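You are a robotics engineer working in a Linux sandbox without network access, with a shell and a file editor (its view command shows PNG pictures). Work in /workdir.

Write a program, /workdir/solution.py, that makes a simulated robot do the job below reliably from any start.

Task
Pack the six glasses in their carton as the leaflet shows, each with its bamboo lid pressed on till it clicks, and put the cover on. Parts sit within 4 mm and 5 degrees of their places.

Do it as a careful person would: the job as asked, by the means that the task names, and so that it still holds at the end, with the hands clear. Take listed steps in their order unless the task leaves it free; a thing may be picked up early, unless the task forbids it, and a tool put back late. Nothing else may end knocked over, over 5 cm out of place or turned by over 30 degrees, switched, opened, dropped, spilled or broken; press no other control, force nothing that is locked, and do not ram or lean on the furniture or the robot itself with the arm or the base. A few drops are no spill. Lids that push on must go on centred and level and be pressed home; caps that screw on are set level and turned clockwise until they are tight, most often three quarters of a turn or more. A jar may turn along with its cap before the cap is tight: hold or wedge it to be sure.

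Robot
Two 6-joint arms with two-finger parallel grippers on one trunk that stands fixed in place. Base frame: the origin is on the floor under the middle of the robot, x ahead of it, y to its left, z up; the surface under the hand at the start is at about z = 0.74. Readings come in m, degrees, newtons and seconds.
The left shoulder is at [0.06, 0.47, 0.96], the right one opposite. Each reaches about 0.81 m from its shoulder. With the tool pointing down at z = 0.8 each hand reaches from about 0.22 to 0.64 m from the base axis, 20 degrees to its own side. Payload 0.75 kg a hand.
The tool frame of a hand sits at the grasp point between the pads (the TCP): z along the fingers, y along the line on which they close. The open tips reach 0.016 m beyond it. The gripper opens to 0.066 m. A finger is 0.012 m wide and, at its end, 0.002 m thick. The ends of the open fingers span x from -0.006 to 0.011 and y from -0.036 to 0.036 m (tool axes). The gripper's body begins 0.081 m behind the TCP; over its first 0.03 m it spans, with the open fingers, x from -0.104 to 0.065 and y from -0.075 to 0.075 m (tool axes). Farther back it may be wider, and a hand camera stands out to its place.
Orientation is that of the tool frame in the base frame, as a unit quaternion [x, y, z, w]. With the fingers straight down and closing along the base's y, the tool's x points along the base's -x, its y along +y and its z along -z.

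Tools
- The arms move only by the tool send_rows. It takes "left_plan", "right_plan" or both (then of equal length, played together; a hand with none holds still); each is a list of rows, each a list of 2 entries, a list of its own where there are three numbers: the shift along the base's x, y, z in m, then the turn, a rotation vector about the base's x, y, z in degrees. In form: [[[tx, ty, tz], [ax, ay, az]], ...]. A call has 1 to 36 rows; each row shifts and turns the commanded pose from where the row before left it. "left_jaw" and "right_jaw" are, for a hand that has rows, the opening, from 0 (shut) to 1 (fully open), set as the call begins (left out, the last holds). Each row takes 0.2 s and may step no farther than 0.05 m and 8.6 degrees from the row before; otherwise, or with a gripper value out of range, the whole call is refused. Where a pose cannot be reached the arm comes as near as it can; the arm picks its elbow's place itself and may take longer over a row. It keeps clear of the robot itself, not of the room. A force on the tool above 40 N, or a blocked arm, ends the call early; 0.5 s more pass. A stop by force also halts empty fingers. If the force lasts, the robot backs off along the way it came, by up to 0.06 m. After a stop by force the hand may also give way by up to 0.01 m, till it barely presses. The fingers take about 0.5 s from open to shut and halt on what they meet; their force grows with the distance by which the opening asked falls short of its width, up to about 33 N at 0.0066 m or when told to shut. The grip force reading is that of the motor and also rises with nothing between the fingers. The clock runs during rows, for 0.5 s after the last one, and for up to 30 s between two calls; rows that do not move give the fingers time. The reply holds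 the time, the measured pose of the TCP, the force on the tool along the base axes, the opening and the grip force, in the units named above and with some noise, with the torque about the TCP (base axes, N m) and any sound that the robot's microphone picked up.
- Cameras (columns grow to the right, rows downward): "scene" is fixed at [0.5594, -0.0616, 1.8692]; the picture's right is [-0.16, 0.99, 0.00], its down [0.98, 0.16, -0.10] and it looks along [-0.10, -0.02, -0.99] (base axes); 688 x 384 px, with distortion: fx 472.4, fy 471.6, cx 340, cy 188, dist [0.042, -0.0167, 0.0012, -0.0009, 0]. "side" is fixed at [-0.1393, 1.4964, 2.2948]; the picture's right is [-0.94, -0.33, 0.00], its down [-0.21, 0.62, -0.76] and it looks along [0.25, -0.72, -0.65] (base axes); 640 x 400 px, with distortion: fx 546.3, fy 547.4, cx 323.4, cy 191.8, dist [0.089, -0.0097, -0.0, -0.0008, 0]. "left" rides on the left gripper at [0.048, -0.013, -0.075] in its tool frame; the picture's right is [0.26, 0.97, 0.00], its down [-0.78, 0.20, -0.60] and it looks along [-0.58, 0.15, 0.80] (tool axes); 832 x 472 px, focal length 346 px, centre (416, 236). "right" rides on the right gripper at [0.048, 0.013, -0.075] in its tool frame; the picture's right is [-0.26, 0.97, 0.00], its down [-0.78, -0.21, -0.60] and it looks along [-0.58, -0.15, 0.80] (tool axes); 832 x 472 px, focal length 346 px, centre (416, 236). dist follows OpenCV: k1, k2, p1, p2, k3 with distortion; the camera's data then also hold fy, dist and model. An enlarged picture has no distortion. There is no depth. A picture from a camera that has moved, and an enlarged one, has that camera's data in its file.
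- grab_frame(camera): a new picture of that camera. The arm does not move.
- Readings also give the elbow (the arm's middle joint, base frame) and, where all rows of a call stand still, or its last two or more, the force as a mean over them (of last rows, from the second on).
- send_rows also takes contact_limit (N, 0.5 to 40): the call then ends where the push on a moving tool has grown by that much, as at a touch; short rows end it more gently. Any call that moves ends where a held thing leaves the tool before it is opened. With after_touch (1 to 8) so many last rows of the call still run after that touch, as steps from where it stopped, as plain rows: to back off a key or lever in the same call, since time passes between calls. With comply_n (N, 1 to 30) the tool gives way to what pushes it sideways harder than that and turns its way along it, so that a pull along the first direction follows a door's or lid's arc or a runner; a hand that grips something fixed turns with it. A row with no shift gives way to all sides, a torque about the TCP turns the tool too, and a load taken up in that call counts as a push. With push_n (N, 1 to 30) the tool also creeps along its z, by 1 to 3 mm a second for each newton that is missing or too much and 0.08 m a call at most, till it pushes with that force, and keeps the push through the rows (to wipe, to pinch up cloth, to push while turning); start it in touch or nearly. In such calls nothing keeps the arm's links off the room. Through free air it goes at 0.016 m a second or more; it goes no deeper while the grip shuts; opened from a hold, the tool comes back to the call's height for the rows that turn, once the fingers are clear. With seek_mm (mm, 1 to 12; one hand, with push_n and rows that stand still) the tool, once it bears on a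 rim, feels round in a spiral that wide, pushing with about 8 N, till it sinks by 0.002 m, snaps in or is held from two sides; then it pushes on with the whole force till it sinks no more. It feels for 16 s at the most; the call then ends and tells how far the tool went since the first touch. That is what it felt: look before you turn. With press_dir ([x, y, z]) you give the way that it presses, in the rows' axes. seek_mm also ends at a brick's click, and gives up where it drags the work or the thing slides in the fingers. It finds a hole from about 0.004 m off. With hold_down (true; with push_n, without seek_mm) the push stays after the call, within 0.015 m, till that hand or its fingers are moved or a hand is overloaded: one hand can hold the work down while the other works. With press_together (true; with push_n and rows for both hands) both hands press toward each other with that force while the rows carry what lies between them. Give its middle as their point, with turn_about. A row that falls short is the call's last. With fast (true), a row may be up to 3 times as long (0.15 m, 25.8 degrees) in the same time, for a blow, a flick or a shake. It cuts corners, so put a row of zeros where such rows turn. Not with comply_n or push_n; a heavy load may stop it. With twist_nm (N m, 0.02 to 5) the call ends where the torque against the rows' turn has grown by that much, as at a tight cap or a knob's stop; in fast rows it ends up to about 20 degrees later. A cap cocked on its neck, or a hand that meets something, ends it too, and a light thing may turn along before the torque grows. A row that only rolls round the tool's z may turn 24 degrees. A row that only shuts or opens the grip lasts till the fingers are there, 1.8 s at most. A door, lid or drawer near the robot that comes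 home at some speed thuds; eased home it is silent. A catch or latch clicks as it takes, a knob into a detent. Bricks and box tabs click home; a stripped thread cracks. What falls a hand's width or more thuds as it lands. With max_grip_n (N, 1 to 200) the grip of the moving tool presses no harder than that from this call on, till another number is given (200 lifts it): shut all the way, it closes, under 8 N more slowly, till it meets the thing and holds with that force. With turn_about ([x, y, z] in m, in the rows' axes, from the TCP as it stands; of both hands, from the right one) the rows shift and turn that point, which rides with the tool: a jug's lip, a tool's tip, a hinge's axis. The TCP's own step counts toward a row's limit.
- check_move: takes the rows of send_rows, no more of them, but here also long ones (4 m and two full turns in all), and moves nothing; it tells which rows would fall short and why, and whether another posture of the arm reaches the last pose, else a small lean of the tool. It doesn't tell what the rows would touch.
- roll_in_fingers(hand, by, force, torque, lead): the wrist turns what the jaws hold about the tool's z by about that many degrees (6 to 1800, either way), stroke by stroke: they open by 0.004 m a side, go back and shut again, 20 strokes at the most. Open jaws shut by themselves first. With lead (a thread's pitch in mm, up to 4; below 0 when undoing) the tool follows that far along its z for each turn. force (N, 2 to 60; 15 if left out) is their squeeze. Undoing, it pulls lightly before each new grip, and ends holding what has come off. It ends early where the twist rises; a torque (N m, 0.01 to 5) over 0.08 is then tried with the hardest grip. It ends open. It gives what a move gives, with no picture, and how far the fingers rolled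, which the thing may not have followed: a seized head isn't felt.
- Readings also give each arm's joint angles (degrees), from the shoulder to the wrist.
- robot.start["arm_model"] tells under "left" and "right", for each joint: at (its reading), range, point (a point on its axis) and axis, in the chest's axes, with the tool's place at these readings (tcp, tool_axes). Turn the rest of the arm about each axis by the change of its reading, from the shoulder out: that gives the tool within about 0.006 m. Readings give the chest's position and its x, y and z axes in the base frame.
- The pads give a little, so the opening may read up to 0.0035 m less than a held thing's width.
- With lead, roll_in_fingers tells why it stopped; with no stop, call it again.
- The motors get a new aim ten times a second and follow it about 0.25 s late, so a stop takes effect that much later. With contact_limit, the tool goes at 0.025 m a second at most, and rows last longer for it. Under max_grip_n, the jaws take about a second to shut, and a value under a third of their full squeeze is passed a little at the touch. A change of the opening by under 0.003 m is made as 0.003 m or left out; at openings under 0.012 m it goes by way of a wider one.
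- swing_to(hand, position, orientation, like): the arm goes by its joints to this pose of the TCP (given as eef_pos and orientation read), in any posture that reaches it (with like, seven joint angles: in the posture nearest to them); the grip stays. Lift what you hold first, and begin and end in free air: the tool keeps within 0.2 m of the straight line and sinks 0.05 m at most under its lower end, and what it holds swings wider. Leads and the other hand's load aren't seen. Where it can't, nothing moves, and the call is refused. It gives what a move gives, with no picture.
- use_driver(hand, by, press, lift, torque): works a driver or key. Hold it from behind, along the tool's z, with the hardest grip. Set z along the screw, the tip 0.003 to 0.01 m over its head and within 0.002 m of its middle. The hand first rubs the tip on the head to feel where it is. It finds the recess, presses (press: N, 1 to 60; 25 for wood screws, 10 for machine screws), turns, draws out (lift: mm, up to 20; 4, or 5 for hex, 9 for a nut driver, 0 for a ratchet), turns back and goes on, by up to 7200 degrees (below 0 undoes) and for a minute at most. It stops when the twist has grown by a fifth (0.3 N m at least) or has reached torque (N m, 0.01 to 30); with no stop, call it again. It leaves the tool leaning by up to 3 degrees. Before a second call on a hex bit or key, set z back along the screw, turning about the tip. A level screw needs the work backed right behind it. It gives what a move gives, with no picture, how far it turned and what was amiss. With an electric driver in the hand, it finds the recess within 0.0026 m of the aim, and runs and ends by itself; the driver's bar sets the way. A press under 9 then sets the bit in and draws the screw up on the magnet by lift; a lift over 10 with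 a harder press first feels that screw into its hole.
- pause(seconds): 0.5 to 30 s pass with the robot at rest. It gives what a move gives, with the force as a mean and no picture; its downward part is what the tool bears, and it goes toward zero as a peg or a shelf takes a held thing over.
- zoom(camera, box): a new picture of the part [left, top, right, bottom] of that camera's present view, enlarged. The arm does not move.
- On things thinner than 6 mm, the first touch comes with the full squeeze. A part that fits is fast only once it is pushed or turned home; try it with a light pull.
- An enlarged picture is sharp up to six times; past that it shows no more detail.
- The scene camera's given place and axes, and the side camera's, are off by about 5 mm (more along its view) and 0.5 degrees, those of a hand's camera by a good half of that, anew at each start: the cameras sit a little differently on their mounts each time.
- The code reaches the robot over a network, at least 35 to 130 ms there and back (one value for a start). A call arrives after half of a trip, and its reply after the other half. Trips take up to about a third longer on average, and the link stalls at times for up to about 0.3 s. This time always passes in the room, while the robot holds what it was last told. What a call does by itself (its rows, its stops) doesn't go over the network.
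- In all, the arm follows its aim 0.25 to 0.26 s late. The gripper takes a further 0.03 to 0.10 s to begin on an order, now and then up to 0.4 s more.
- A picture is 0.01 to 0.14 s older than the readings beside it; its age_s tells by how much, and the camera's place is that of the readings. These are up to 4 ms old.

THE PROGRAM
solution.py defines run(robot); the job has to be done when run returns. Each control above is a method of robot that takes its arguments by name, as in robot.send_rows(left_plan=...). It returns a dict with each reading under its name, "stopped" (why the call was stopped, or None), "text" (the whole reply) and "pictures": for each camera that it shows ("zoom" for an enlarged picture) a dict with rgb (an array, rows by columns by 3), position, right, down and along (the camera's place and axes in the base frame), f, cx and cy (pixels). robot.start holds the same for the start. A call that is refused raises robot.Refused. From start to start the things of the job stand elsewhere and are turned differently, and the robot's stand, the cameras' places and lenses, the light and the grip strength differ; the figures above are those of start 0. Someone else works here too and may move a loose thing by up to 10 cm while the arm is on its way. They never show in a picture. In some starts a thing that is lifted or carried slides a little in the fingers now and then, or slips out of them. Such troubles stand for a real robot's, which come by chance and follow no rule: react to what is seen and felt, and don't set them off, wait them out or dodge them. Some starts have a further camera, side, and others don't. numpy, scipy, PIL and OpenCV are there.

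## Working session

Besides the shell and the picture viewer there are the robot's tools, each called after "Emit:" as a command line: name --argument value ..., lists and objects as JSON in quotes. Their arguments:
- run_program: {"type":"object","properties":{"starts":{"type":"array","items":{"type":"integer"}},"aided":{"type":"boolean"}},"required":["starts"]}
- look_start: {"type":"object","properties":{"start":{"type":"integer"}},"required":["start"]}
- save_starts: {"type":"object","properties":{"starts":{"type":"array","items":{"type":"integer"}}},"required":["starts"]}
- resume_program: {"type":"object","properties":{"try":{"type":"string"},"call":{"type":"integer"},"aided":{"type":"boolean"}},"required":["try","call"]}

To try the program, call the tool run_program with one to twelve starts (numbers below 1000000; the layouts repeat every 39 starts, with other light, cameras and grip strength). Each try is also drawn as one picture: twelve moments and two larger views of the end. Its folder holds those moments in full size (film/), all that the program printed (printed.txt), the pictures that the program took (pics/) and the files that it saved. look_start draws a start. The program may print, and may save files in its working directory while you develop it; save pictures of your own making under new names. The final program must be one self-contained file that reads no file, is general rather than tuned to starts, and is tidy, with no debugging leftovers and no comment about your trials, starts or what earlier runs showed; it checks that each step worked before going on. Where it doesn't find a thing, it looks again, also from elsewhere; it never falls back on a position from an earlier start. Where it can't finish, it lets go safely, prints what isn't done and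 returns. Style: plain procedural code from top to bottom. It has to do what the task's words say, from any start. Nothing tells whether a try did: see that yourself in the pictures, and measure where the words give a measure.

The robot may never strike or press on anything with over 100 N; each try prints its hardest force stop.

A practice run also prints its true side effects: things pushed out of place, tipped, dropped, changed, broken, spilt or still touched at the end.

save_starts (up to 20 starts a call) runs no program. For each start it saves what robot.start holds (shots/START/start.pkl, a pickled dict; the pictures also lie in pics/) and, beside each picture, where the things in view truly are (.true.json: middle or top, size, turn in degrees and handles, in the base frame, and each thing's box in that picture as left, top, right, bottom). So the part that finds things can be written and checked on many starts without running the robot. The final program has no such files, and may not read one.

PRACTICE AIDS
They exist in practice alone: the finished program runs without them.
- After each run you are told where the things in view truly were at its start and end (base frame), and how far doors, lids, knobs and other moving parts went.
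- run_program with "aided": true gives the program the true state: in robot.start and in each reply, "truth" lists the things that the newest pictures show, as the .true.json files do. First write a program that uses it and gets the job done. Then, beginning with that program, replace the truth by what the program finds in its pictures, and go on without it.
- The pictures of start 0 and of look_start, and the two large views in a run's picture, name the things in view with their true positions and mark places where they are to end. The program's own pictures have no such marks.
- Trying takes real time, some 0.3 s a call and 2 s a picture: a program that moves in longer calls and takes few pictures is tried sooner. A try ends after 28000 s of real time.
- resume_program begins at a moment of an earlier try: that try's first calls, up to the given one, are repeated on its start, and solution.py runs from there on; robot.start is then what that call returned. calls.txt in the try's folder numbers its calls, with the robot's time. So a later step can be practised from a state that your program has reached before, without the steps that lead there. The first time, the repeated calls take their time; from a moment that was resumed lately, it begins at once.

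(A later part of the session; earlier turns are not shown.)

```bash
cd /workdir; cat src/e_search.py src/f_motion.py
```

```text
# ---------------------------------------------------------------- taking pictures and searching them

def zoomed(camera, box):
    picture = call("zoom", camera=camera, box=[int(round(b)) for b in box])["pictures"]["zoom"]
    return dict(picture, camera=camera + " camera")


def grabbed(hand):
    picture = dict(call("grab_frame", camera=hand)["pictures"][hand], camera=hand + " camera")
    note("picture", picture)  # DEV
    return picture


def wide_picture(camera, low, high):
    """A sharp picture of the table between the corners low and high, pieced together from enlargements."""
    lens, frame = STATE["lens"][camera], place(camera + " camera")
    size = np.array(lens["rgb"].shape[1::-1])
    corners = np.array([(x, y, z) for x in (low[0], high[0]) for y in (low[1], high[1]) for z in (TABLE_Z, 0.86)])
    outline = cv2.convexHull(project(lens, frame, corners).astype(np.float32))[:, 0]
    first, last = np.clip(outline.min(0), 0, size), np.clip(outline.max(0), 0, size)
    scale = np.clip(np.linalg.norm(corners.mean(0) - frame[:3, 3]) / lens["f"] / (0.9 * MM), 1.5, 6)
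    piece = size / scale
    last = np.minimum(np.maximum(last, first + piece), size)
    first = np.minimum(first, last - piece)
    result = dict(camera=camera + " camera", f=scale * lens["f"],
                  cx=scale * (lens["cx"] - first[0]), cy=scale * (lens["cy"] - first[1]))
    canvas = np.zeros((*(scale * (last - first))[::-1].astype(int), 3), np.uint8)
    lefts, tops = (np.linspace(a, b - p, int(np.ceil((b - a - p) / (0.92 * p) - 1e-6)) + 1)
                   for a, b, p in zip(first, last, piece))
    for corner in [np.array([left, top]) for top in tops for left in lefts]:
        box = (corner + piece * np.array([(0, 0), (1, 0), (1, 1), (0, 1)])).astype(np.float32)
        if cv2.intersectConvexConvex(outline, box)[0] > 0:
            part = zoomed(camera, [*corner, *(corner + piece)])
            k = result["f"] / part["f"]
            warp = np.array([[k, 0, result["cx"] - 0.5 - k * (part["cx"] - 0.5)],
                             [0, k, result["cy"] - 0.5 - k * (part["cy"] - 0.5)]])
            layer = cv2.warpAffine(part["rgb"], warp, canvas.shape[1::-1], np.zeros_like(canvas), cv2.INTER_CUBIC,
                                   cv2.BORDER_TRANSPARENT)
            new = layer.any(2)
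            shared = new & canvas.any(2)
            exposure = (canvas[shared].sum(0) + 1000) / (layer[shared].sum(0) + 1000)
            canvas[new] = np.clip(exposure * layer[new], 1, 255)
    result["rgb"] = canvas
    note("picture", result)  # DEV
    return result


def top_outline(kind):
    """Points on a kind's outline at the height of its top face, and the way in which its tint falls off there."""
    edges = KINDS[kind]["shape"]["edges"]
    edges = edges[(np.abs(edges[:, 2] - KINDS[kind]["top"] * MM) < 1e-4) & (np.abs(edges[:, 5]) < 0.01)]
    points, outward = edges[:, :2], edges[:, 6:8] + edges[:, 9:11]
    outward = outward / np.linalg.norm(outward, axis=1, keepdims=True)
    if kind == "glass":
        return np.vstack([points + 1.2 * MM * outward, points - 1.2 * MM * outward]), np.vstack([-outward, outward])
    return points, outward


def from_above(picture, first, size, height):
    """The log colours on a level plane from the corner first on, a pixel to the millimetre; zero out of view."""
    xs, ys = np.meshgrid(first[0] + MM * np.arange(size[0]), first[1] + MM * np.arange(size[1]))
    plane = np.c_[xs.ravel(), ys.ravel(), np.full(xs.size, height)]
    pixels = project(picture, place(picture["camera"]), plane).reshape(*xs.shape, 2)
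    return sample(picture, pixels) * ((pixels >= 0) & (pixels < picture["rgb"].shape[1::-1])).all(2, keepdims=True)


def likely_poses(kind, picture, low, high):
    """The upright poses between the corners low and high where the top outline matches best, with their scores."""
    about = KINDS[kind]
    points, outward = top_outline(kind)
    margin = int(np.linalg.norm(points, axis=1).max() / MM) + 4
    coarse = 2 if about["period"] else 1
    first = np.array(low) - margin * MM
    size = (np.subtract(high, low) / MM + 2 * margin).astype(int) // coarse * coarse
    support = TABLE_Z if kind == "carton" else TRAY_Z
    tint = from_above(picture, first, size, support + about["top"] * MM) @ np.float32(about["tint"])
    slope = np.dstack(np.gradient(cv2.GaussianBlur(tint, (0, 0), 0.7))[::-1])
    slope /= np.linalg.norm(slope, axis=2, keepdims=True) + 0.03
    slope = cv2.resize(slope, None, fx=1 / coarse, fy=1 / coarse, interpolation=cv2.INTER_AREA)
    half = margin // coarse
    best, best_angle = -1, 0
    for angle in np.arange(0, max(about["period"], 1), 2.0):
        spin = about_z(angle)[:2, :2].T
        columns, rows = np.round(points @ spin / (coarse * MM) + half).astype(int).T
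        template = np.zeros((2 * half + 1, 2 * half + 1, 2), np.float32)
        np.add.at(template, (rows, columns), -outward @ spin / len(points))
        score = cv2.matchTemplate(slope, template, cv2.TM_CCORR)
        best_angle, best = np.where(score > best, angle, best_angle), np.maximum(score, best)
    peaks = np.argwhere((best == cv2.dilate(best, np.ones((11, 11)))) & (best > 0.35))
    peaks = peaks[np.argsort(-best[tuple(peaks.T)])[:16]]
    return [(best[row, column], pose(about_z(best_angle[row, column]),
                                     [*(first + (np.array([column, row]) + half + 0.5) * coarse * MM - MM / 2), 0]))
            for row, column in peaks]


def tray_poses(picture, low, high):
    """Poses of trays that just take in a large blue patch."""
    first = np.array(low) - 0.05
    colours = from_above(picture, first, (np.subtract(high, low) / MM + 100).astype(int), TABLE_Z + 0.012)
    blue = (cv2.GaussianBlur(colours, (0, 0), 1.5) @ np.float32([-0.5, -0.5, 1]) > 0.3).astype(np.uint8)
    blue = cv2.morphologyEx(cv2.morphologyEx(blue, cv2.MORPH_OPEN, np.ones((4, 4))), cv2.MORPH_CLOSE, np.ones((31, 31)))
    result = []
    for patch in cv2.findContours(blue, cv2.RETR_EXTERNAL, cv2.CHAIN_APPROX_SIMPLE)[0]:
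        middle, sides, angle = cv2.minAreaRect(patch)
        misfit = np.abs(np.sort(sides) - (310, 350)).max()
        if misfit < 40:
            trace("tray patch", np.round(sides))  # DEV
            frame = pose(about_z(angle + 90 * (sides[0] < sides[1])), [*(first + np.array(middle) * MM), 0])
            result.append((1 - misfit / 100, frame))
    return result


def leaflet_poses(picture):
    """Poses of the leaflet with a corner of its foot at a corner of the largest white patch."""
    rgb, camera = picture["rgb"], place(picture["camera"])
    table = np.median(rgb[rgb[:, :, 1] > 1.15 * rgb[:, :, 0]], axis=0)
    white = ((rgb[:, :, 0] > 1.4 * table[0]) & (rgb[:, :, 2] > 1.25 * table[2])).astype(np.uint8)
    result = []
    for patch in sorted(cv2.findContours(white, cv2.RETR_EXTERNAL, cv2.CHAIN_APPROX_SIMPLE)[0], key=cv2.contourArea)[-2:]:
        rays = rays_through(picture, camera, cv2.approxPolyDP(cv2.convexHull(patch), 5, True)[:, 0])
        corners = camera[:3, 3] + rays * (TABLE_Z - camera[2, 3]) / rays[:, 2:]
        for a, b in zip(np.roll(corners, -1, 0), corners):
            if 0.15 < np.linalg.norm(b - a) < 0.46:
                result += [(0.8, pose(about_z(heading(b - a)), corner) @ pose(position=(x, 0.074, 0)))
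                           for corner, x in ((a, 0.21), (b, -0.21))]
    return result


def footprint(name, frame=None):
    """The outline of a thing on the table, in millimetres."""
    corners = apply(place(name) if frame is None else frame, THINGS[name]["shape"]["corners"])
    return cv2.convexHull((corners[:, :2] / MM).astype(np.float32))


def depth_in(outline, point):
    """How far a point lies inside an outline; negative outside."""
    return cv2.pointPolygonTest(outline, (point[0] / MM, point[1] / MM), True) * MM


def standing(name, frame):
    """The frame set upright on the tray or the table under it."""
    on_tray = THINGS[name]["kind"] != "tray" and any(
        THINGS[tray]["known"] and depth_in(footprint(tray), frame[:2, 3]) > 0 for tray in names_of("tray"))
    return pose(about_z(heading(frame[:3, 0])), [*frame[:2, 3], TRAY_Z if on_tray else TABLE_Z])


def try_at(name, frame, picture):
    """Takes a thing as found if it fits the picture at this pose, where nothing else stands. Returns how well."""
    kind, outline = THINGS[name]["kind"], footprint(name, frame)
    for other, thing in THINGS.items():
        if (thing["kind"] in KINDS and thing["known"] and thing["parent"] is None
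                and (thing["kind"] == "tray") == (kind == "tray")
                and cv2.intersectConvexConvex(outline, footprint(other))[0] > 0.2 * cv2.contourArea(outline)):
            return 0
    reset(name, standing(name, frame), None, 30)
    least = 0.25 if kind in SCENERY else 0.5
    share = fit(name, [picture], least, near=kind != "leaflet") or 0
    THINGS[name]["known"] = share >= least
    return share


def search(picture, low, high):
    """Looks between the corners low and high for the things whose place is not known."""
    for kind in KINDS:
        missing = [name for name in names_of(kind) if not THINGS[name]["known"]]
        if not missing:
            continue
        candidates = (leaflet_poses(picture) if kind == "leaflet" else tray_poses(picture, low, high) if kind == "tray"
                      else likely_poses(kind, picture, low, high))
        ranked, before = [], saved_filter()
        for score, frame in candidates:
            if len(ranked) < len(missing) + 3 or ranked[len(missing) - 1][0] < score + 1:
                ranked = sorted(ranked + [(score + try_at(missing[0], frame, picture), frame, score)], key=lambda r: -r[0])
                THINGS[missing[0]]["known"] = False
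                restore_filter(before)
        trace(kind, *["%.2f+%.2f" % (r[2], r[0] - r[2]) for r in ranked[:len(missing) + 2]])  # DEV
        for merit, frame, _ in ranked:
            if missing and merit > (1.1 if kind in (*SCENERY, "glass") else 1.2 if kind == "carton" else 1.4):
                try_at(missing[0], frame, picture)
                missing = [name for name in missing if not THINGS[name]["known"]]
# ---------------------------------------------------------------- moving the arms

def call(control, **arguments):
    """Uses one of the robot's controls, and notes what was heard and where the arms have got to."""
    try:
        reply = getattr(STATE["robot"], control)(**arguments)
    except STATE["robot"].Refused as refusal:
        STATE["command"] = dict.fromkeys(SIDE)
        raise Mishap(str(refusal))
    STATE["clicks"] += any(sound in str(reply.get("heard")) for sound in ("snap", "click"))
    if control in ("send_rows", "swing_to"):
        take_readings(reply)
        note("call", control, arguments, reply)  # DEV
    return reply


def start_servo():
    """Per joint: how far the command has to lead for the arm's weight, and by how much more to beat friction."""
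    STATE.update(command=dict.fromkeys(SIDE), clicks=0, failures=0)
    STATE["lead"] = {hand: np.array([[0, -1.1, -0.3, 0, 0, 0], [0.12, 0.85, 0.28, 0.13, 0.18, 0.2]]).T for hand in SIDE}
    STATE["lead cov"] = {hand: np.tile(np.diag([0.3, 0.08]) ** 2, (6, 1, 1)) for hand in SIDE}


def read_joints_for(hand, tool):
    """What the joints will read when the tool truly is at this pose."""
    return (joints_for(hand, tool @ inverse(offset(THINGS[hand]["slot"])))
            - np.degrees(STATE["mean"][STATE["joint slot"][hand]]))


def anchor(hand):
    """Rows count from the last commanded pose, so this sets that pose to where the arm is."""
    tool = pulled_in(hand, chain(hand, STATE["joints"][hand] + STATE["lead"][hand][:, 0])[0])
    call("swing_to", hand=hand, position=tool[:3, 3].tolist(), like=np.insert(joints_for(hand, tool), 2, 0).tolist(),
         orientation=Rotation.from_matrix(tool[:3, :3]).as_quat().tolist())
    STATE["command"][hand] = tool


def play(hand, commands):
    """Commands one set of joint angles after the other."""
    if STATE["command"][hand] is None:
        anchor(hand)
    rows, last = [], STATE["command"][hand]
    for joints in commands:
        goal = chain(hand, joints)[0]
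        distance, angle = apart(last, goal)
        count = int(max(distance / 0.048, angle / 8.4)) + 1
        rows += count * [[((goal[:3, 3] - last[:3, 3]) / count).tolist(),
                          (np.degrees(turn_vector(goal[:3, :3] @ last[:3, :3].T)) / count).tolist()]]
        last = goal
    STATE["command"][hand] = last
    for first in range(0, len(rows), 36):
        stopped = call("send_rows", **{hand + "_plan": rows[first:first + 36]})["stopped"]
        if stopped:
            STATE["command"] = dict.fromkeys(SIDE)
            trace("STOPPED", hand, stopped)  # DEV
            raise Mishap(stopped)


def learn_lead(hand, direction, shortfall):
    scatter = (0.07, 0.13, 0.25, 0.11, 0.22, 0.13)
    for joint in np.flatnonzero(np.abs(direction) > 0.9):
        cov, row = STATE["lead cov"][hand][joint], np.array([1, direction[joint]])
        gain = cov @ row / (row @ cov @ row + scatter[joint] ** 2)
        STATE["lead"][hand][joint] += gain * np.clip(shortfall[joint], -1, 1)
        cov += np.diag([0.02, 0.01]) ** 2 - np.outer(gain, row @ cov)
    STATE["lead"][hand][:, 1] = np.maximum(STATE["lead"][hand][:, 1], 0.03)


def resistance(hand):
    """The upward force on a hand, as the motors feel it."""
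    return STATE["reply"][hand + "_contact_force"][2]


def move(hand, poses, push=0.0, point=None):
    """Goes through the poses, leading each joint by its friction, and ends with the joints at rest.

    Where nothing holds the hand up, what is left of the way corrects the leads.
    With push, the command runs on by as much as it takes to press straight down at the point with that force.
    """
    path = np.array([STATE["joints"][hand]] + [read_joints_for(hand, tool) for tool in poses])
    if push:
        _, pivots, axes = chain(hand, true_joints(hand))
        torque = np.cross(axes, point - pivots) @ [0, 0, -push]
        path = np.vstack([path, path[-1] + np.outer(eased(2 + int(push / 4)), torque / STIFFNESS)])
    directions = np.tanh(np.diff(path, axis=0) / 0.025)
    weight, friction = STATE["lead"][hand].T
    commands = list(path[1:] + weight + friction * directions)
    commands = [path[0] + weight + friction * directions[0]] * (len(poses) > 1) + commands
    STATE["lead cov"][hand][:, 0, 0] += (np.array([0.1, 1, 0.6, 0.2, 0.3, 0.1]) * apart(place(hand), poses[-1])[0]) ** 2
    play(hand, commands + [commands[-1]] * 2 + [path[-1] + weight])
    note("move", hand, path[0], path[-1], directions[-1], STATE["lead"][hand].copy(), STATE["joints"][hand], push,  # DEV
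         held_by(hand), STATE["reply"][hand + "_contact_force"])  # DEV
    if apart(place(hand), poses[-1])[0] > 0.03 or apart(place(hand), poses[-1])[1] > 10:
        STATE["command"][hand] = None
        raise Mishap(f"the {hand} hand has not got to where it was sent")
    if not push and resistance(hand) < 1.8:
        learn_lead(hand, directions[-1], path[-1] - STATE["joints"][hand])


def eased(count):
    steps = np.arange(1, count + 1) / count
    return 0.5 * steps + 0.25 * (1 - np.cos(np.pi * steps))


def line(start, goal, step=0.012):
    """Poses on the straight way from start to goal, about a step apart."""
    distance, angle = apart(start, goal)
    spin = turn_vector(goal[:3, :3] @ start[:3, :3].T)
    return [pose(turn(share * spin) @ start[:3, :3], start[:3, 3] + share * (goal[:3, 3] - start[:3, 3]))
            for share in eased(int(max(distance / step, angle / (250 * step))) + 1)]


def arc(hand, start, goal, step=0.028):
    """Poses from start to goal, swinging round the shoulder and turning the way that the wrist can."""
    ends = []
    for tool in (start, goal):
        arm, yaw = tool[:3, 3] - shoulder(hand), heading(tool[:3, 1]) - 90
        ends.append(np.r_[heading(arm), np.hypot(arm[0], arm[1]), arm[2], (yaw - heading(arm) + 180) % 360 - 180,
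                          turn_vector(about_z(-yaw) @ tool[:3, :3] @ tool_pose((0, 0, 0))[:3, :3].T)])
    change = ends[1] - ends[0]
    length = max(apart(start, goal)[0] / step, (abs(change[0] + change[3]) + 57 * abs(change[5])) / (200 * step))
    return [pose(about_z(c[0] + c[3]) @ turn(c[4:]) @ tool_pose((0, 0, 0))[:3, :3],
                 shoulder(hand) + about_z(c[0]) @ [c[1], 0, c[2]])
            for c in ends[0] + np.outer(eased(int(length) + 1), change)]


def glide(hand, goal, step=0.008, **options):
    move(hand, line(place(hand), goal, step), **options)


def set_jaw(hand, opening, force=200):
    """Opens or shuts the fingers and returns the width at which they end."""
    if STATE["command"][hand] is None:
        anchor(hand)
    call("send_rows", **{hand + "_plan": [[[0, 0, 0], [0, 0, 0]]], hand + "_jaw": float(np.clip(opening / 0.066, 0, 1))},
         max_grip_n=force)
    return STATE["reply"][hand + "_width"]
```

```bash
cd /workdir; cat src/g_plan.py
```

```text
# ---------------------------------------------------------------- planning

JOINT_LOW = np.array([-170, -100, 22, -110, 12, -170])
JOINT_HIGH = np.array([170, 68, 170, 110, 122, 170])
LONGEST = 0.602                         # from shoulder to wrist, with the elbow still a little bent
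BACK_OFF = 0.07                         # from this far back along the fingers a grip is approached
ALL_ROUND = range(-180, 180, 15)
LENGTHWISE = (0, 180)

# grips (point in mm, headings of the tool, width in mm); squeeze in N; heights in mm at which the thing
# meets a rim on its way down into its place
HANDLING = {
    "carton": dict(grips=[((x, 63, 68), LENGTHWISE, 30) for x in (-45, 0, 35)] + [((0, -78.75, 48), LENGTHWISE, 7.5)]
                   + [((x, 14, 48), (90, 270), 7.5) for x in (-96.75, 96.75)], squeeze=12, rims=()),
    "long divider": dict(grips=[((0, 0, 64), LENGTHWISE, 3)], squeeze=25, rims=(74, 51)),
    "short divider": dict(grips=[((x, 0, 65), LENGTHWISE, 3) for x in (-24, 24)], squeeze=25, rims=(80, 26)),
    "straw box": dict(grips=[((0, 0, 90), LENGTHWISE, 20)], squeeze=10, rims=(74,)),
    "brush tube": dict(grips=[((0, 0, 102), ALL_ROUND, 21)], squeeze=8, rims=(74,)),
    "glass": dict(grips=[((0, 0, 93), ALL_ROUND, 56)], squeeze=28, rims=(75, 69, 35)),
    "lid": dict(grips=[((0, 0, 15), ALL_ROUND, 55)], squeeze=16, rims=(9,)),
    "cover": dict(grips=[((0, 0, 96), LENGTHWISE, 16)], squeeze=25, rims=(70, 23)),
}


def ease(hand, tool):
    """Degrees left to the nearest joint limit or stretched posture; a step that has failed may go a bit farther."""
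    joints = joints_for(hand, tool)
    return np.minimum(joints - JOINT_LOW, JOINT_HIGH - joints).min() + 1.2 * STATE["failures"]


def pulled_in(hand, tool):
    """The pose, drawn a little toward the shoulder where the arm would be too stretched."""
    wrist = tool[:3, 3] - HAND * tool[:3, 2] - shoulder(hand)
    stretch = np.linalg.norm(wrist)
    return pose(tool[:3, :3], tool[:3, 3] - np.clip(stretch - LONGEST, 0, 0.025) * wrist / stretch)


def backed(tool, distance=BACK_OFF):
    return tool @ pose(position=(0, 0, -distance))


def grip_pose(point, yaw, tilt):
    return tool_pose(point, yaw, tilt) @ pose(position=-PAD)


def held_by(hand):
    return next((name for name, thing in THINGS.items() if thing["parent"] == hand and thing["kind"] in KINDS), None)


def local_pose(name):
    """The pose of a thing in the hand that holds it or the thing that it sits in."""
    return THINGS[name]["base"] @ offset(THINGS[name]["slot"])


def obstacles(ignore):
    """Bounding boxes and face planes, in the base frame, of all that could be in the way."""
    boxes, planes = [], []
    for frame, body in bodies(ignore):
        corners, normals = apply(frame, body["corners"]), body["planes"][:, :3] @ frame[:3, :3].T
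        boxes.append([corners.min(0), corners.max(0)])
        planes.append(np.c_[normals, body["planes"][:, 3] - normals @ frame[:3, 3]])
    return np.array(boxes), planes


def clearance(points, scene, enough=0.03):
    """How far the points are from the obstacles, up to enough; negative inside one."""
    boxes, planes = scene
    for index in np.flatnonzero(((boxes[:, 0] < points.max(0) + enough) & (boxes[:, 1] > points.min(0) - enough)).all(1)):
        near = points[((points > boxes[index, 0] - enough) & (points < boxes[index, 1] + enough)).all(1)]
        if len(near):
            enough = min(enough, (near @ planes[index][:, :3].T + planes[index][:, 3]).max(1).min())
    return enough


def lowest_way(hand, start, goal, points, scene, rise=0.0, drop=0.0):
    """Poses that go up by rise or more, across, and down to drop above the goal; None if there are none.

    The points ride with the tool and keep clear of the obstacles while it goes across.
    """
    for margin, step in ((0.02, 0.028), (0.008, 0.012)):
        for level in np.arange(min(start[2, 3] + rise, goal[2, 3] + drop), 1.2, 0.015):
            up, over = (pulled_in(hand, raised(end, gain)) if gain > 0 else end for end, gain in
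                        ((start, max(rise, level - start[2, 3])), (goal, max(drop, level - goal[2, 3]))))
            across = arc(hand, up, over, step)
            across[:-1] = [pulled_in(hand, tool) for tool in across[:-1]]
            if (min(ease(hand, tool) for tool in [up] + across) > min(0, ease(hand, start)) - 4
                    and all(clearance(apply(tool, points), scene, margin) >= margin for tool in [up] + across)):
                return (line(start, up, 0.018) * int(up[2, 3] > start[2, 3] + 0.001) + across
                        + line(over, raised(goal, drop), 0.018) * int(over[2, 3] > goal[2, 3] + drop + 0.001))
    return None


def plan_move(name, hands, targets, parent=None):
    """The best hand, grip and target for carrying a thing to one of the targets, or None.

    The targets are poses in the frame of parent, each with a bonus. After failures, other grips get their turn.
    """
    kind, frame = THINGS[name]["kind"], place(name)
    handling, shape = HANDLING[kind], THINGS[name]["shape"]
    drop = max(handling["rims"], default=0) * MM * bool(parent) + 0.025
    base = place(parent) if parent else np.eye(4)
    itself = obstacles(set(THINGS) - {name})
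    options = []
    for hand in hands:
        scene = obstacles({name, *SIDE})

        @lru_cache(maxsize=None)
        def merit(key, opening, lift):
            tool = np.reshape(key, (4, 4))
            slack = min(ease(hand, tool), ease(hand, backed(tool)), ease(hand, raised(tool, lift - 0.02)) + 2,
                        ease(hand, pulled_in(hand, raised(tool, lift))) + 4) / 20
            if slack <= 0:
                return slack
            space = (clearance(apply(tool, gripper_shape(opening)["points"]), scene, 0.012) - MM) / 0.008
            return min(slack, space, 1) * (1 + 0.1 * min(slack, 2) + 0.1 * space)

        for point, yaws, width in handling["grips"]:
            wide, narrow = min(width + 16, 66), min(width + 6, 66)
            for tilt in (0, 10, 20, 30, 40, 50, 60):
                grips = [grip_pose(np.array(point) * MM, yaw, tilt) for yaw in yaws]
                for grip in grips:
                    taking = merit(tuple((frame @ grip).round(5).flat), wide, 0.04)
                    if taking <= 0 or clearance(apply(frame @ grip, gripper_shape(wide)["points"]), itself, 0.003) < 0.003:
                        continue
                    whim = 0.2 * STATE["failures"] * STATE["random"].random()
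                    for target, bonus in targets:
                        leaving = merit(tuple((base @ target @ grip).round(5).flat), narrow, drop)
                        if leaving > 0:
                            score = min(taking, leaving) + 0.2 * (taking + leaving) - (tilt / 55) ** 2 + bonus
                            options.append((score + whim, dict(
                                hand=hand, grip=grip, tilt=tilt, width=width * MM, wide=wide * MM, narrow=narrow * MM,
                                parent=parent, target=target, drop=drop, aim=np.zeros(2))))
    scene = obstacles({name, *SIDE})
    for score, plan in sorted(options, key=lambda option: -option[0])[:12]:
        points = np.vstack([gripper_shape(plan["width"] / MM)["points"], apply(inverse(plan["grip"]), shape["points"])])
        if lowest_way(plan["hand"], frame @ plan["grip"], base @ plan["target"] @ plan["grip"], points, scene, 0.035, drop):
            trace("plan", name, plan["hand"], "tilt", plan["tilt"], "score %.2f" % score,  # DEV
                  "yaw %.0f" % (heading((frame @ plan["grip"])[:3, 1]) - 90),  # DEV
                  "to %.0f" % (heading((base @ plan["target"] @ plan["grip"])[:3, 1]) - 90))  # DEV
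            return plan
    return None


def alike(kind, target, bonus=0.0):
    """The poses in which a thing of this kind looks as it does at the target."""
    return [(target @ pose(about_z(angle)), bonus) for angle in np.arange(0, 360, KINDS[kind]["period"] or 15)]


def view_pose(hand, point, yaw, tilt, distance):
    """The tool pose in which the hand's camera sees the point at this distance between the open fingers."""
    seen = THINGS[hand + " camera"]["base"][:3, 3] + distance * np.array([-0.44, 0, 0.9])
    return tool_pose(point, yaw, tilt) @ pose(position=-seen * [1, 0, 1])


def best_view(hand, point, yaw, tilt, distance):
    """The free and reachable view of the point that is most like the one asked for."""
    scene = obstacles({hand})
    changes = [(a, b, c) for a in range(-4, 5) for b in range(-2, 4) for c in range(4)]
    for a, b, c in sorted(changes, key=np.linalg.norm):
        tool = view_pose(hand, point, yaw + 15 * a, tilt + 10 * b, distance + 0.04 * c)
        if ease(hand, tool) > 5 and clearance(apply(tool, gripper_shape(66)["points"]), scene, 0.05) >= 0.05:
            return tool
    raise Mishap("no free place from which to look")


def packing_place():
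    """Where both hands reach into the carton: between the trays at their near ends, the pockets to the right."""
    trays = sorted(names_of("tray"), key=lambda tray: place(tray)[1, 3])
    inner = []
    for tray, side in zip(trays, (1, -1)):
        corners = footprint(tray)[:, 0] * MM
        inner.append(corners[np.argmax(corners @ [-1, side])])
    ahead = np.mean([(heading(place(tray)[:3, 0]) + 45) % 90 - 45 for tray in trays])
    middle = pose(about_z(ahead + 180), [*np.mean(inner, 0), TABLE_Z]) @ pose(position=(-0.095, 0, 0))
    leeway = max(0, np.linalg.norm(inner[0] - inner[1]) / 2 - 0.105)
    return middle @ pose(position=(0, np.clip(middle[1, 3] - 0.01, -leeway, leeway), 0))


def free_spots(name):
    """The best few places for setting a thing aside within easy reach. Between the things there is table for sure."""
    frame, packing = place(name), footprint("carton", packing_place())
    radius = np.linalg.norm(THINGS[name]["shape"]["corners"][:, :2], axis=1).max()
    trays = [footprint(tray) for tray in names_of("tray")]
    others = [footprint(other) for other, thing in THINGS.items()
              if thing["kind"] in KINDS and thing["kind"] != "tray" and thing["known"] and other != name]
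    area, spots = cv2.convexHull(np.vstack(trays + others + [footprint(name)])), []
    for x in np.arange(0.2, 0.8, 0.015):
        for y in np.arange(-0.7, 0.7, 0.015):
            space = min(depth_in(area, (x, y)), *(abs(depth_in(tray, (x, y))) for tray in trays),
                        -depth_in(packing, (x, y)) - 0.03, *(-depth_in(other, (x, y)) for other in others)) - radius
            stretch = np.hypot(*(shoulder("left" if frame[1, 3] > 0 else "right")[:2] - (x, y)))
            way = np.hypot(*(frame[:2, 3] - (x, y)))
            if space > 0.012 and way > 0.05:
                spots.append((min(space, 0.035) - 0.02 * way - 0.15 * abs(stretch - 0.42), (x, y)))
    chosen = []
    for _, spot in sorted(spots, reverse=True):
        if len(chosen) < 10 and all(np.hypot(*np.subtract(spot, other)) > 0.03 for other in chosen):
            chosen.append(spot)
    return [standing(name, pose(frame[:3, :3], (*spot, 0))) for spot in chosen]
```

```bash
cd /workdir; cat src/h_steps.py
```

```text
# ---------------------------------------------------------------- looking

def snap(hand, names):
    """A picture from a hand's camera, enlarged where the named things fill only a part of it."""
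    lens, camera = STATE["lens"][hand], place(hand + " camera")
    size = np.array(lens["rgb"].shape[1::-1])
    corners = np.vstack([apply(place(name), THINGS[name]["shape"]["corners"]) for name in names])
    pixels = np.clip(project(lens, camera, corners), 0, size)
    sharpest = np.linalg.norm(corners.mean(0) - camera[:3, 3]) / lens["f"] / (0.35 * MM)
    scale = min(sharpest, *(size / (np.ptp(pixels, axis=0) + 40)))
    if scale < 1.25:
        return grabbed(hand)
    first = np.clip((pixels.min(0) + pixels.max(0) - size / scale) / 2, 0, size - size / scale)
    picture = zoomed(hand, [*first, *(first + size / scale)])
    note("picture", picture)  # DEV
    return picture


def look(hands, names):
    """Fits the named things to new pictures from these hands. Tells of each if it is there; None if it is hidden."""
    pictures = [snap(hand, names) for hand in hands]
    shares = [follow(name, pictures) for name in names]
    trace(" look", *hands, *["%s:%s" % (n, "-" if s is None else "%.2f" % s) for n, s in zip(names, shares)])  # DEV
    return {name: None if share is None else bool(share >= 0.55) for name, share in zip(names, shares)}


def go(hand, goal, rise=0.0, drop=0.0):
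    """Takes a hand, with what it holds, round all obstacles to drop above the goal."""
    load = held_by(hand)
    points = THINGS[hand]["shape"]["points"]
    if load:
        points = np.vstack([points, apply(local_pose(load), THINGS[load]["shape"]["points"])])
    poses = lowest_way(hand, place(hand), goal, points, obstacles({hand, load}), rise, drop)
    if poses is None:
        raise Mishap(f"the {hand} hand has no free way")
    move(hand, poses)


def park(hand):
    rest = tool_pose([0.22, 0.72 * SIDE[hand], 1.08])
    if apart(place(hand), rest)[0] > 0.05:
        go(hand, rest, rise=np.clip(0.96 - place(hand)[2, 3], 0, 0.1))


def park_both():
    """Parks the hands; the left one waits if the right one is in its way."""
    with suppress(Mishap):
        park("left")
    park("right")
    park("left")


def watch(hand, target):
    """Sets a hand's camera to look at a place in the carton from the side of its own shoulder."""
    point = np.r_[0.6 * target[:2, 3] + 0.4 * place("carton")[:2, 3], TABLE_Z + 0.1]
    view = best_view(hand, point, heading(point - shoulder(hand)), 25, 0.35)
    if STATE["reply"][hand + "_width"] < 0.06:
        set_jaw(hand, 0.066)
    if apart(view, place(hand))[0] > 0.025:
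        go(hand, view)


def missing():
    return [name for kind in KINDS for name in names_of(kind) if not THINGS[name]["known"] and kind != "leaflet"]


def find_missing():
    """Searches with the scene camera, the arms out of its way, and then with the hands' cameras."""
    low, high = (0.2, -0.7), (0.85, 0.62)
    park_both()
    search(wide_picture("scene", low, high), low, high)
    for x, y in ((0.4, 0.35), (0.4, 0.05), (0.62, 0.3), (0.3, 0.55)):
        for hand in SIDE:
            if missing() and held_by(hand) is None:
                point = np.array([x, y * SIDE[hand], 0.8])
                go(hand, best_view(hand, point, heading(point - shoulder(hand)), 0, 0.35))
                search(grabbed(hand), point[:2] - 0.2, point[:2] + 0.2)
                park(hand)
    if missing():
        raise Mishap("cannot find: " + ", ".join(missing()))


def check_things():
    """Makes sure that the loose things still stand where they did, and finds those that do not."""
    if not missing():
        loose = [name for kind in HANDLING for name in names_of(kind) if THINGS[name]["parent"] is None]
        outlines = np.vstack([footprint(name)[:, 0] * MM for name in loose])
        picture, before = wide_picture("scene", outlines.min(0), outlines.max(0)), saved_filter()
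        shares = []  # DEV
        for name in loose:
            doubt(name, 1.5)
            share = fit(name, [picture])
            restore_filter(before)
            THINGS[name]["known"] = share is None or share > 0.4
            shares.append("%s:%s" % (name[:2] + name[-1], "-" if share is None else "%.0f" % (100 * share)))  # DEV
        trace("check", *shares, "MISSING" * bool(missing()))  # DEV
    if missing():
        find_missing()


def calibrate(hand):
    """Looks at the carton and its neighbours from several sides, which shows how the arm's readings are off."""
    confirmed = 0
    for swing, tilt, distance in ((0, 10, 0.33), (40, 30, 0.27), (-40, 30, 0.27), (0, 0, 0.22)):
        point = apply(place("carton"), (0, 0, 0.06))
        go(hand, best_view(hand, point, heading(point - shoulder(hand)) + swing, tilt, distance))
        picture = grabbed(hand)
        shares = [fit(name, [picture]) for name in (hand, "carton", "cover", "long divider", *names_of("lid"))]
        trace("calibrate", hand, *["-" if s is None else "%.2f" % s for s in shares])  # DEV
        confirmed += (shares[1] or 0) >= 0.55
    park(hand)
    if confirmed < 3:
        raise Mishap(f"the {hand} hand does not see the carton where it should be")


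# ---------------------------------------------------------------- taking and putting

def feet_error(name, target):
    """How far the foot of a thing is off its target pose: sideways and in height, at its worst corners."""
    corners = THINGS[name]["shape"]["corners"]
    feet = corners[corners[:, 2] < 2.5 * MM]
    error = apply(place(name), feet) - apply(target, feet)
    return np.linalg.norm(error[:, :2], axis=1).max(), error[:, 2].max()


def holds(plan):
    """Whether the fingers stand as far apart as the planned grip should keep them."""
    width = STATE["reply"][plan["hand"] + "_width"]
    return max(plan["width"] - 4.5 * MM, 0.7 * MM) < width < plan["width"] + 2.5 * MM


def take(name, plan):
    """Grips a thing, looking at it on the way in."""
    hand, grip, expected = plan["hand"], plan["grip"], place(name)
    set_jaw(hand, 0.066)
    go(hand, backed(expected @ grip))
    for distance in (0.036, 0):
        if not look([hand], [name])[name] or apart(place(name), expected)[0] > 0.015:
            THINGS[name]["known"] = THINGS[name]["parent"] is not None
            raise Mishap(f"the {name} is not where it was")
        if abs(STATE["reply"][hand + "_width"] - plan["wide"]) > 0.004 and distance == 0:
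            set_jaw(hand, plan["wide"])
        for _ in range(4):
            glide(hand, backed(place(name) @ grip, distance))
            error = (inverse(backed(place(name) @ grip, distance)) @ place(hand))[:3, 3]
            if np.abs(error / (1.5, 1.2, 1.8)).max() < MM:
                break
    trace(" at grip", ((inverse(place(name) @ grip) @ place(hand))[:3, 3] / MM).round(1))  # DEV
    set_jaw(hand, 0, HANDLING[THINGS[name]["kind"]]["squeeze"])
    trace(" width %.1f" % (STATE["reply"][hand + "_width"] / MM), STATE["reply"][hand + "_grip_force"])  # DEV
    if not holds(plan):
        let_go(hand, plan["wide"])
        raise Mishap(f"the {name} is not in the fingers")
    slip = inverse(place(hand)) @ place(name) @ grip
    reset(name, pose(turn(turn_vector(slip[:3, :3]) * [0, 1, 0]), slip[:3, 3] * [1, 0, 1]) @ inverse(grip), hand, 1)
    STATE["clicks"] = 0


def let_go(hand, opening):
    """Stops pressing, opens the fingers no wider than there is room for, and draws them back."""
    play(hand, [STATE["joints"][hand] + STATE["lead"][hand][:, 0]])
    set_jaw(hand, opening)
    glide(hand, backed(place(hand), 0.06))
    set_jaw(hand, 0.066)


def target_of(plan, height=0.0):
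    """The pose at this height over the place to which a plan leads, moved aside by the plan's present aim."""
    base = place(plan["parent"]) if plan["parent"] else np.eye(4)
    return raised(base @ pose(position=(*plan["aim"], 0)) @ plan["target"], height)


def tool_for(name, plan, height):
    """The tool pose that holds the thing at this height over its target."""
    return target_of(plan, height) @ inverse(local_pose(name))


def lineage(name):
    """The things in which a thing sits, outermost first, and the thing itself."""
    return lineage(THINGS[name]["parent"]) + [name] if name else []


def inspect(name, plan):
    """Looks at a held thing and, with both hands' cameras, at what it goes into. Returns whether it was seen."""
    doubt(name, 0.2)
    seen = look(SIDE if plan["parent"] else [plan["hand"]], lineage(plan["parent"]) + [name])
    trace("  off %.1f height %.1f lean %.1f" % (*np.array(feet_error(name, target_of(plan))) / MM, lean(place(name))),  # DEV
          "Fz", resistance(plan["hand"]), "slip", (apply(local_pose(name) @ plan["grip"], PAD) - PAD) / MM,  # DEV
          np.degrees(turn_vector((local_pose(name) @ plan["grip"])[:3, :3])))  # DEV
    if not holds(plan):
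        raise Mishap(f"the {name} has left the tool")
    if plan["parent"] and seen["carton"] is False:
        raise Mishap("the carton is not where it was")
    return seen[name]


def line_up(name, plan, height, tries):
    """Brings a held thing right over its target, at this height."""
    for _ in range(tries):
        glide(plan["hand"], tool_for(name, plan, height), 0.005)
        if feet_error(name, target_of(plan))[0] < MM:
            inspect(name, plan)
            if feet_error(name, target_of(plan))[0] < 1.2 * MM:
                return


def lift_off(name, plan, height):
    """Lifts a thing that is held up to this height over its target. A glass is twisted, lest it drag a divider along."""
    hand = plan["hand"]
    if THINGS[name]["kind"] == "glass":
        loose = target_of(plan, feet_error(name, target_of(plan))[1] + 1.5 * MM)
        twisted = [loose @ pose(about_z(angle)) @ inverse(local_pose(name)) for angle in (20, -20)]
        glide(hand, max(twisted, key=lambda tool: ease(hand, tool)), 0.004)
    glide(hand, raised(place(hand), max(height - feet_error(name, target_of(plan))[1], 0) + 2 * MM), 0.005)
    doubt(name, 1)
    inspect(name, plan)


def lower(name, plan):
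    """Lowers a held thing in short steps past every rim; a glass keeps a berth to the dividers meanwhile.

    Where the thing is held up, it is lifted off, lined up again and tried a little to the side.
    """
    hand, kind = plan["hand"], THINGS[name]["kind"]
    rims = np.array(HANDLING[kind]["rims"]) * MM
    stops = list(rims + 4 * MM)
    berth = 1.5 * np.sign(plan["target"][:2, 3].round(3)) * (kind == "glass")
    sidesteps = [(0, 0), (0, 0), (1, 1), (-1, -1), (1, -1), (-1, 1), (2, 0), (-2, 0), (0, 2), (0, -2)]
    level, stalls = stops[0], 0
    for _ in range(60):
        plan["aim"] = (1.2 * np.array(sidesteps[0]) + berth) * MM
        if level in stops:
            line_up(name, plan, level, 6 if level == stops[0] else 3)
        height = feet_error(name, target_of(plan))[1]
        if height < rims[-1] - 3 * MM:
            plan["aim"] -= berth * MM
        if height < 7 * MM:
            plan["aim"] = np.zeros(2)
            return
        passing = any(abs(height - stop) < 5 * MM for stop in stops) or level in stops
        ahead = [stop for stop in stops if stop < min(level, height - 2 * MM)]
        level = max(height - (9 if passing or stalls else 14) * MM, 3 * MM, *ahead)
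        glide(hand, tool_for(name, plan, level), 0.004)
        if passing:
            inspect(name, plan)
        reached = feet_error(name, target_of(plan))[1]
        borne = resistance(hand) > 3 or (resistance(hand) > 1 and np.abs(reached - rims).min() < 1.2 * MM)
        stalls = stalls + 1 + borne if reached - level > max(3.5 * MM, 0.5 * (height - level)) else 0
        if stalls: trace("  stall", stalls, "%.1f to %.1f reached %.1f" % (height / MM, level / MM, reached / MM), resistance(hand))  # DEV
        if stalls >= 2:
            level, stalls = min([stop for stop in stops if stop > reached + MM], default=stops[0]), 0
            lift_off(name, plan, level)
            sidesteps.pop(0)
            if not sidesteps:
                break
        elif stalls:
            level = reached
    raise Mishap(f"the {name} does not go in")


def put(name, plan):
    """Carries a held thing to its target, sets it down and lets go."""
    hand, parent = plan["hand"], plan["parent"]
    plan["aim"] = np.zeros(2)
    glide(hand, pulled_in(hand, raised(place(hand), 0.035)))
    look([hand], [name])
    go(hand, tool_for(name, plan, 0), drop=plan["drop"])
    if parent:
        watch(OTHER[hand], target_of(plan))
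    if not inspect(name, plan) and parent:
        raise Mishap(f"the {name} cannot be made out in the fingers")
    if parent:
        lower(name, plan)
    else:
        glide(hand, tool_for(name, plan, 5 * MM))
    proud = 2 * MM * bool(parent and THINGS[name]["kind"] == "lid")       # a lid is only laid on for now
    for force in (0, 1.5, 4) if proud else (1.5, 4, 8) if parent else (1.5, 3):
        glide(hand, tool_for(name, plan, proud), 0.004, push=force, point=place(name)[:3, 3])
        trace("  push", force, np.array(feet_error(name, target_of(plan))) / MM, resistance(hand))  # DEV
        inspect(name, plan)
        if feet_error(name, target_of(plan))[1] < proud + 2.5 * MM:
            break
    if parent and feet_error(name, target_of(plan))[1] > proud + 4 * MM:
        raise Mishap(f"the {name} does not go all the way down")
    if parent:
        reset(name, inverse(place(parent)) @ place(name), parent, 1.5)
    else:
        reset(name, standing(name, place(name)), None, 2)
    let_go(hand, plan["narrow"])
    confirm(name, plan)


def confirm(name, plan):
    """Looks at a thing that has been let go; if need be, once more from elsewhere."""
    hands = SIDE if plan["parent"] else [plan["hand"]]
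    if not look(hands, lineage(name))[name]:
        point = apply(place(name), (0, 0, KINDS[THINGS[name]["kind"]]["top"] * MM))
        go(plan["hand"], best_view(plan["hand"], point, heading(point - shoulder(plan["hand"])), 0, 0.22))
        if not look([plan["hand"]], lineage(name))[name]:
            THINGS[name].update(parent=None, known=False)
            raise Mishap(f"the {name} is not where it was let go")
    trace("placed", name, "off %.1f height %.1f lean %.1f" % (*np.array(feet_error(name, target_of(plan))) / MM, lean(place(name))))  # DEV


def lose(name, plan):
    """Frees the hand after a thing has slipped out. Over its target, it may have fallen into place."""
    over_target = feet_error(name, target_of(plan))[0] < 0.01
    THINGS[name].update(parent=None, known=False)
    let_go(plan["hand"], plan["narrow"])
    if over_target:
        reset(name, plan["target"], plan["parent"], 2)
        confirm(name, plan)


def carry(name, plan):
    """Makes a planned move. A thing that will not go to its target is put back where it was."""
    hand = plan["hand"]
    back = dict(plan, parent=THINGS[name]["parent"], target=local_pose(name), drop=max(plan["drop"], 0.04))
    if plan["parent"] and not STATE["failures"]:
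        watch(OTHER[hand], target_of(plan))
    reaching = apply(backed(place(name) @ plan["grip"]), gripper_shape(66)["points"])
    if not plan["parent"] or STATE["failures"] or clearance(reaching, obstacles(set(THINGS) - {OTHER[hand]}), 0.05) < 0.05:
        park(OTHER[hand])
    take(name, plan)
    for attempt, goal in enumerate((plan, plan, plan, back, back)):
        try:
            if attempt in (1, 2):
                park_both()
                check_things()
                doubt(name, 3)
            put(name, goal)
            if goal is plan:
                return
            raise Mishap(f"the {name} had to be put back")
        except Mishap as mishap:
            trace("MISHAP in carry", mishap, STATE["reply"][hand + "_width"])  # DEV
            if held_by(hand) and ("left the tool" in str(mishap) or not holds(plan)):
                lose(name, goal)
            if held_by(hand) is None:
                raise
    raise Unfinished(f"the {name} can be neither put in its place nor put back")


def press_home(lid, plan):
    """Presses on the middle of a lid with the fingertips, harder each time, until it has clicked."""
    hand, top = plan["hand"], apply(place(lid), (0, 0, KINDS["lid"]["top"] * MM))
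    rotation = (target_of(plan) @ plan["grip"])[:3, :3]
    touch = pose(rotation, top - rotation @ np.array([8 if plan["tilt"] else 3, 0, 15.5]) * MM)
    set_jaw(hand, 0.02)
    go(hand, touch, drop=0.025)
    glide(hand, raised(touch, 0.005))
    clicks = STATE["clicks"]
    for force in (13, 21) if clicks else (13, 21, 27, 31):
        glide(hand, touch, 0.004, push=force, point=top)
        trace("  press", force, ((inverse(touch) @ place(hand))[:3, 3] / MM).round(1), STATE["reply"][hand + "_contact_force"])  # DEV
        if STATE["clicks"] > clicks:
            break
    glide(hand, raised(touch, 0.04))
    if not STATE["clicks"]:
        raise Mishap(f"the {lid} has not clicked")


def set_down(hand):
    """Lowers what a hand still holds until something bears it, and lets go."""
    for _ in range(40):
        if resistance(hand) > 3:
            break
        glide(hand, raised(place(hand), -0.01))
    THINGS[held_by(hand)].update(parent=None, known=False)
    let_go(hand, 0.066)
```

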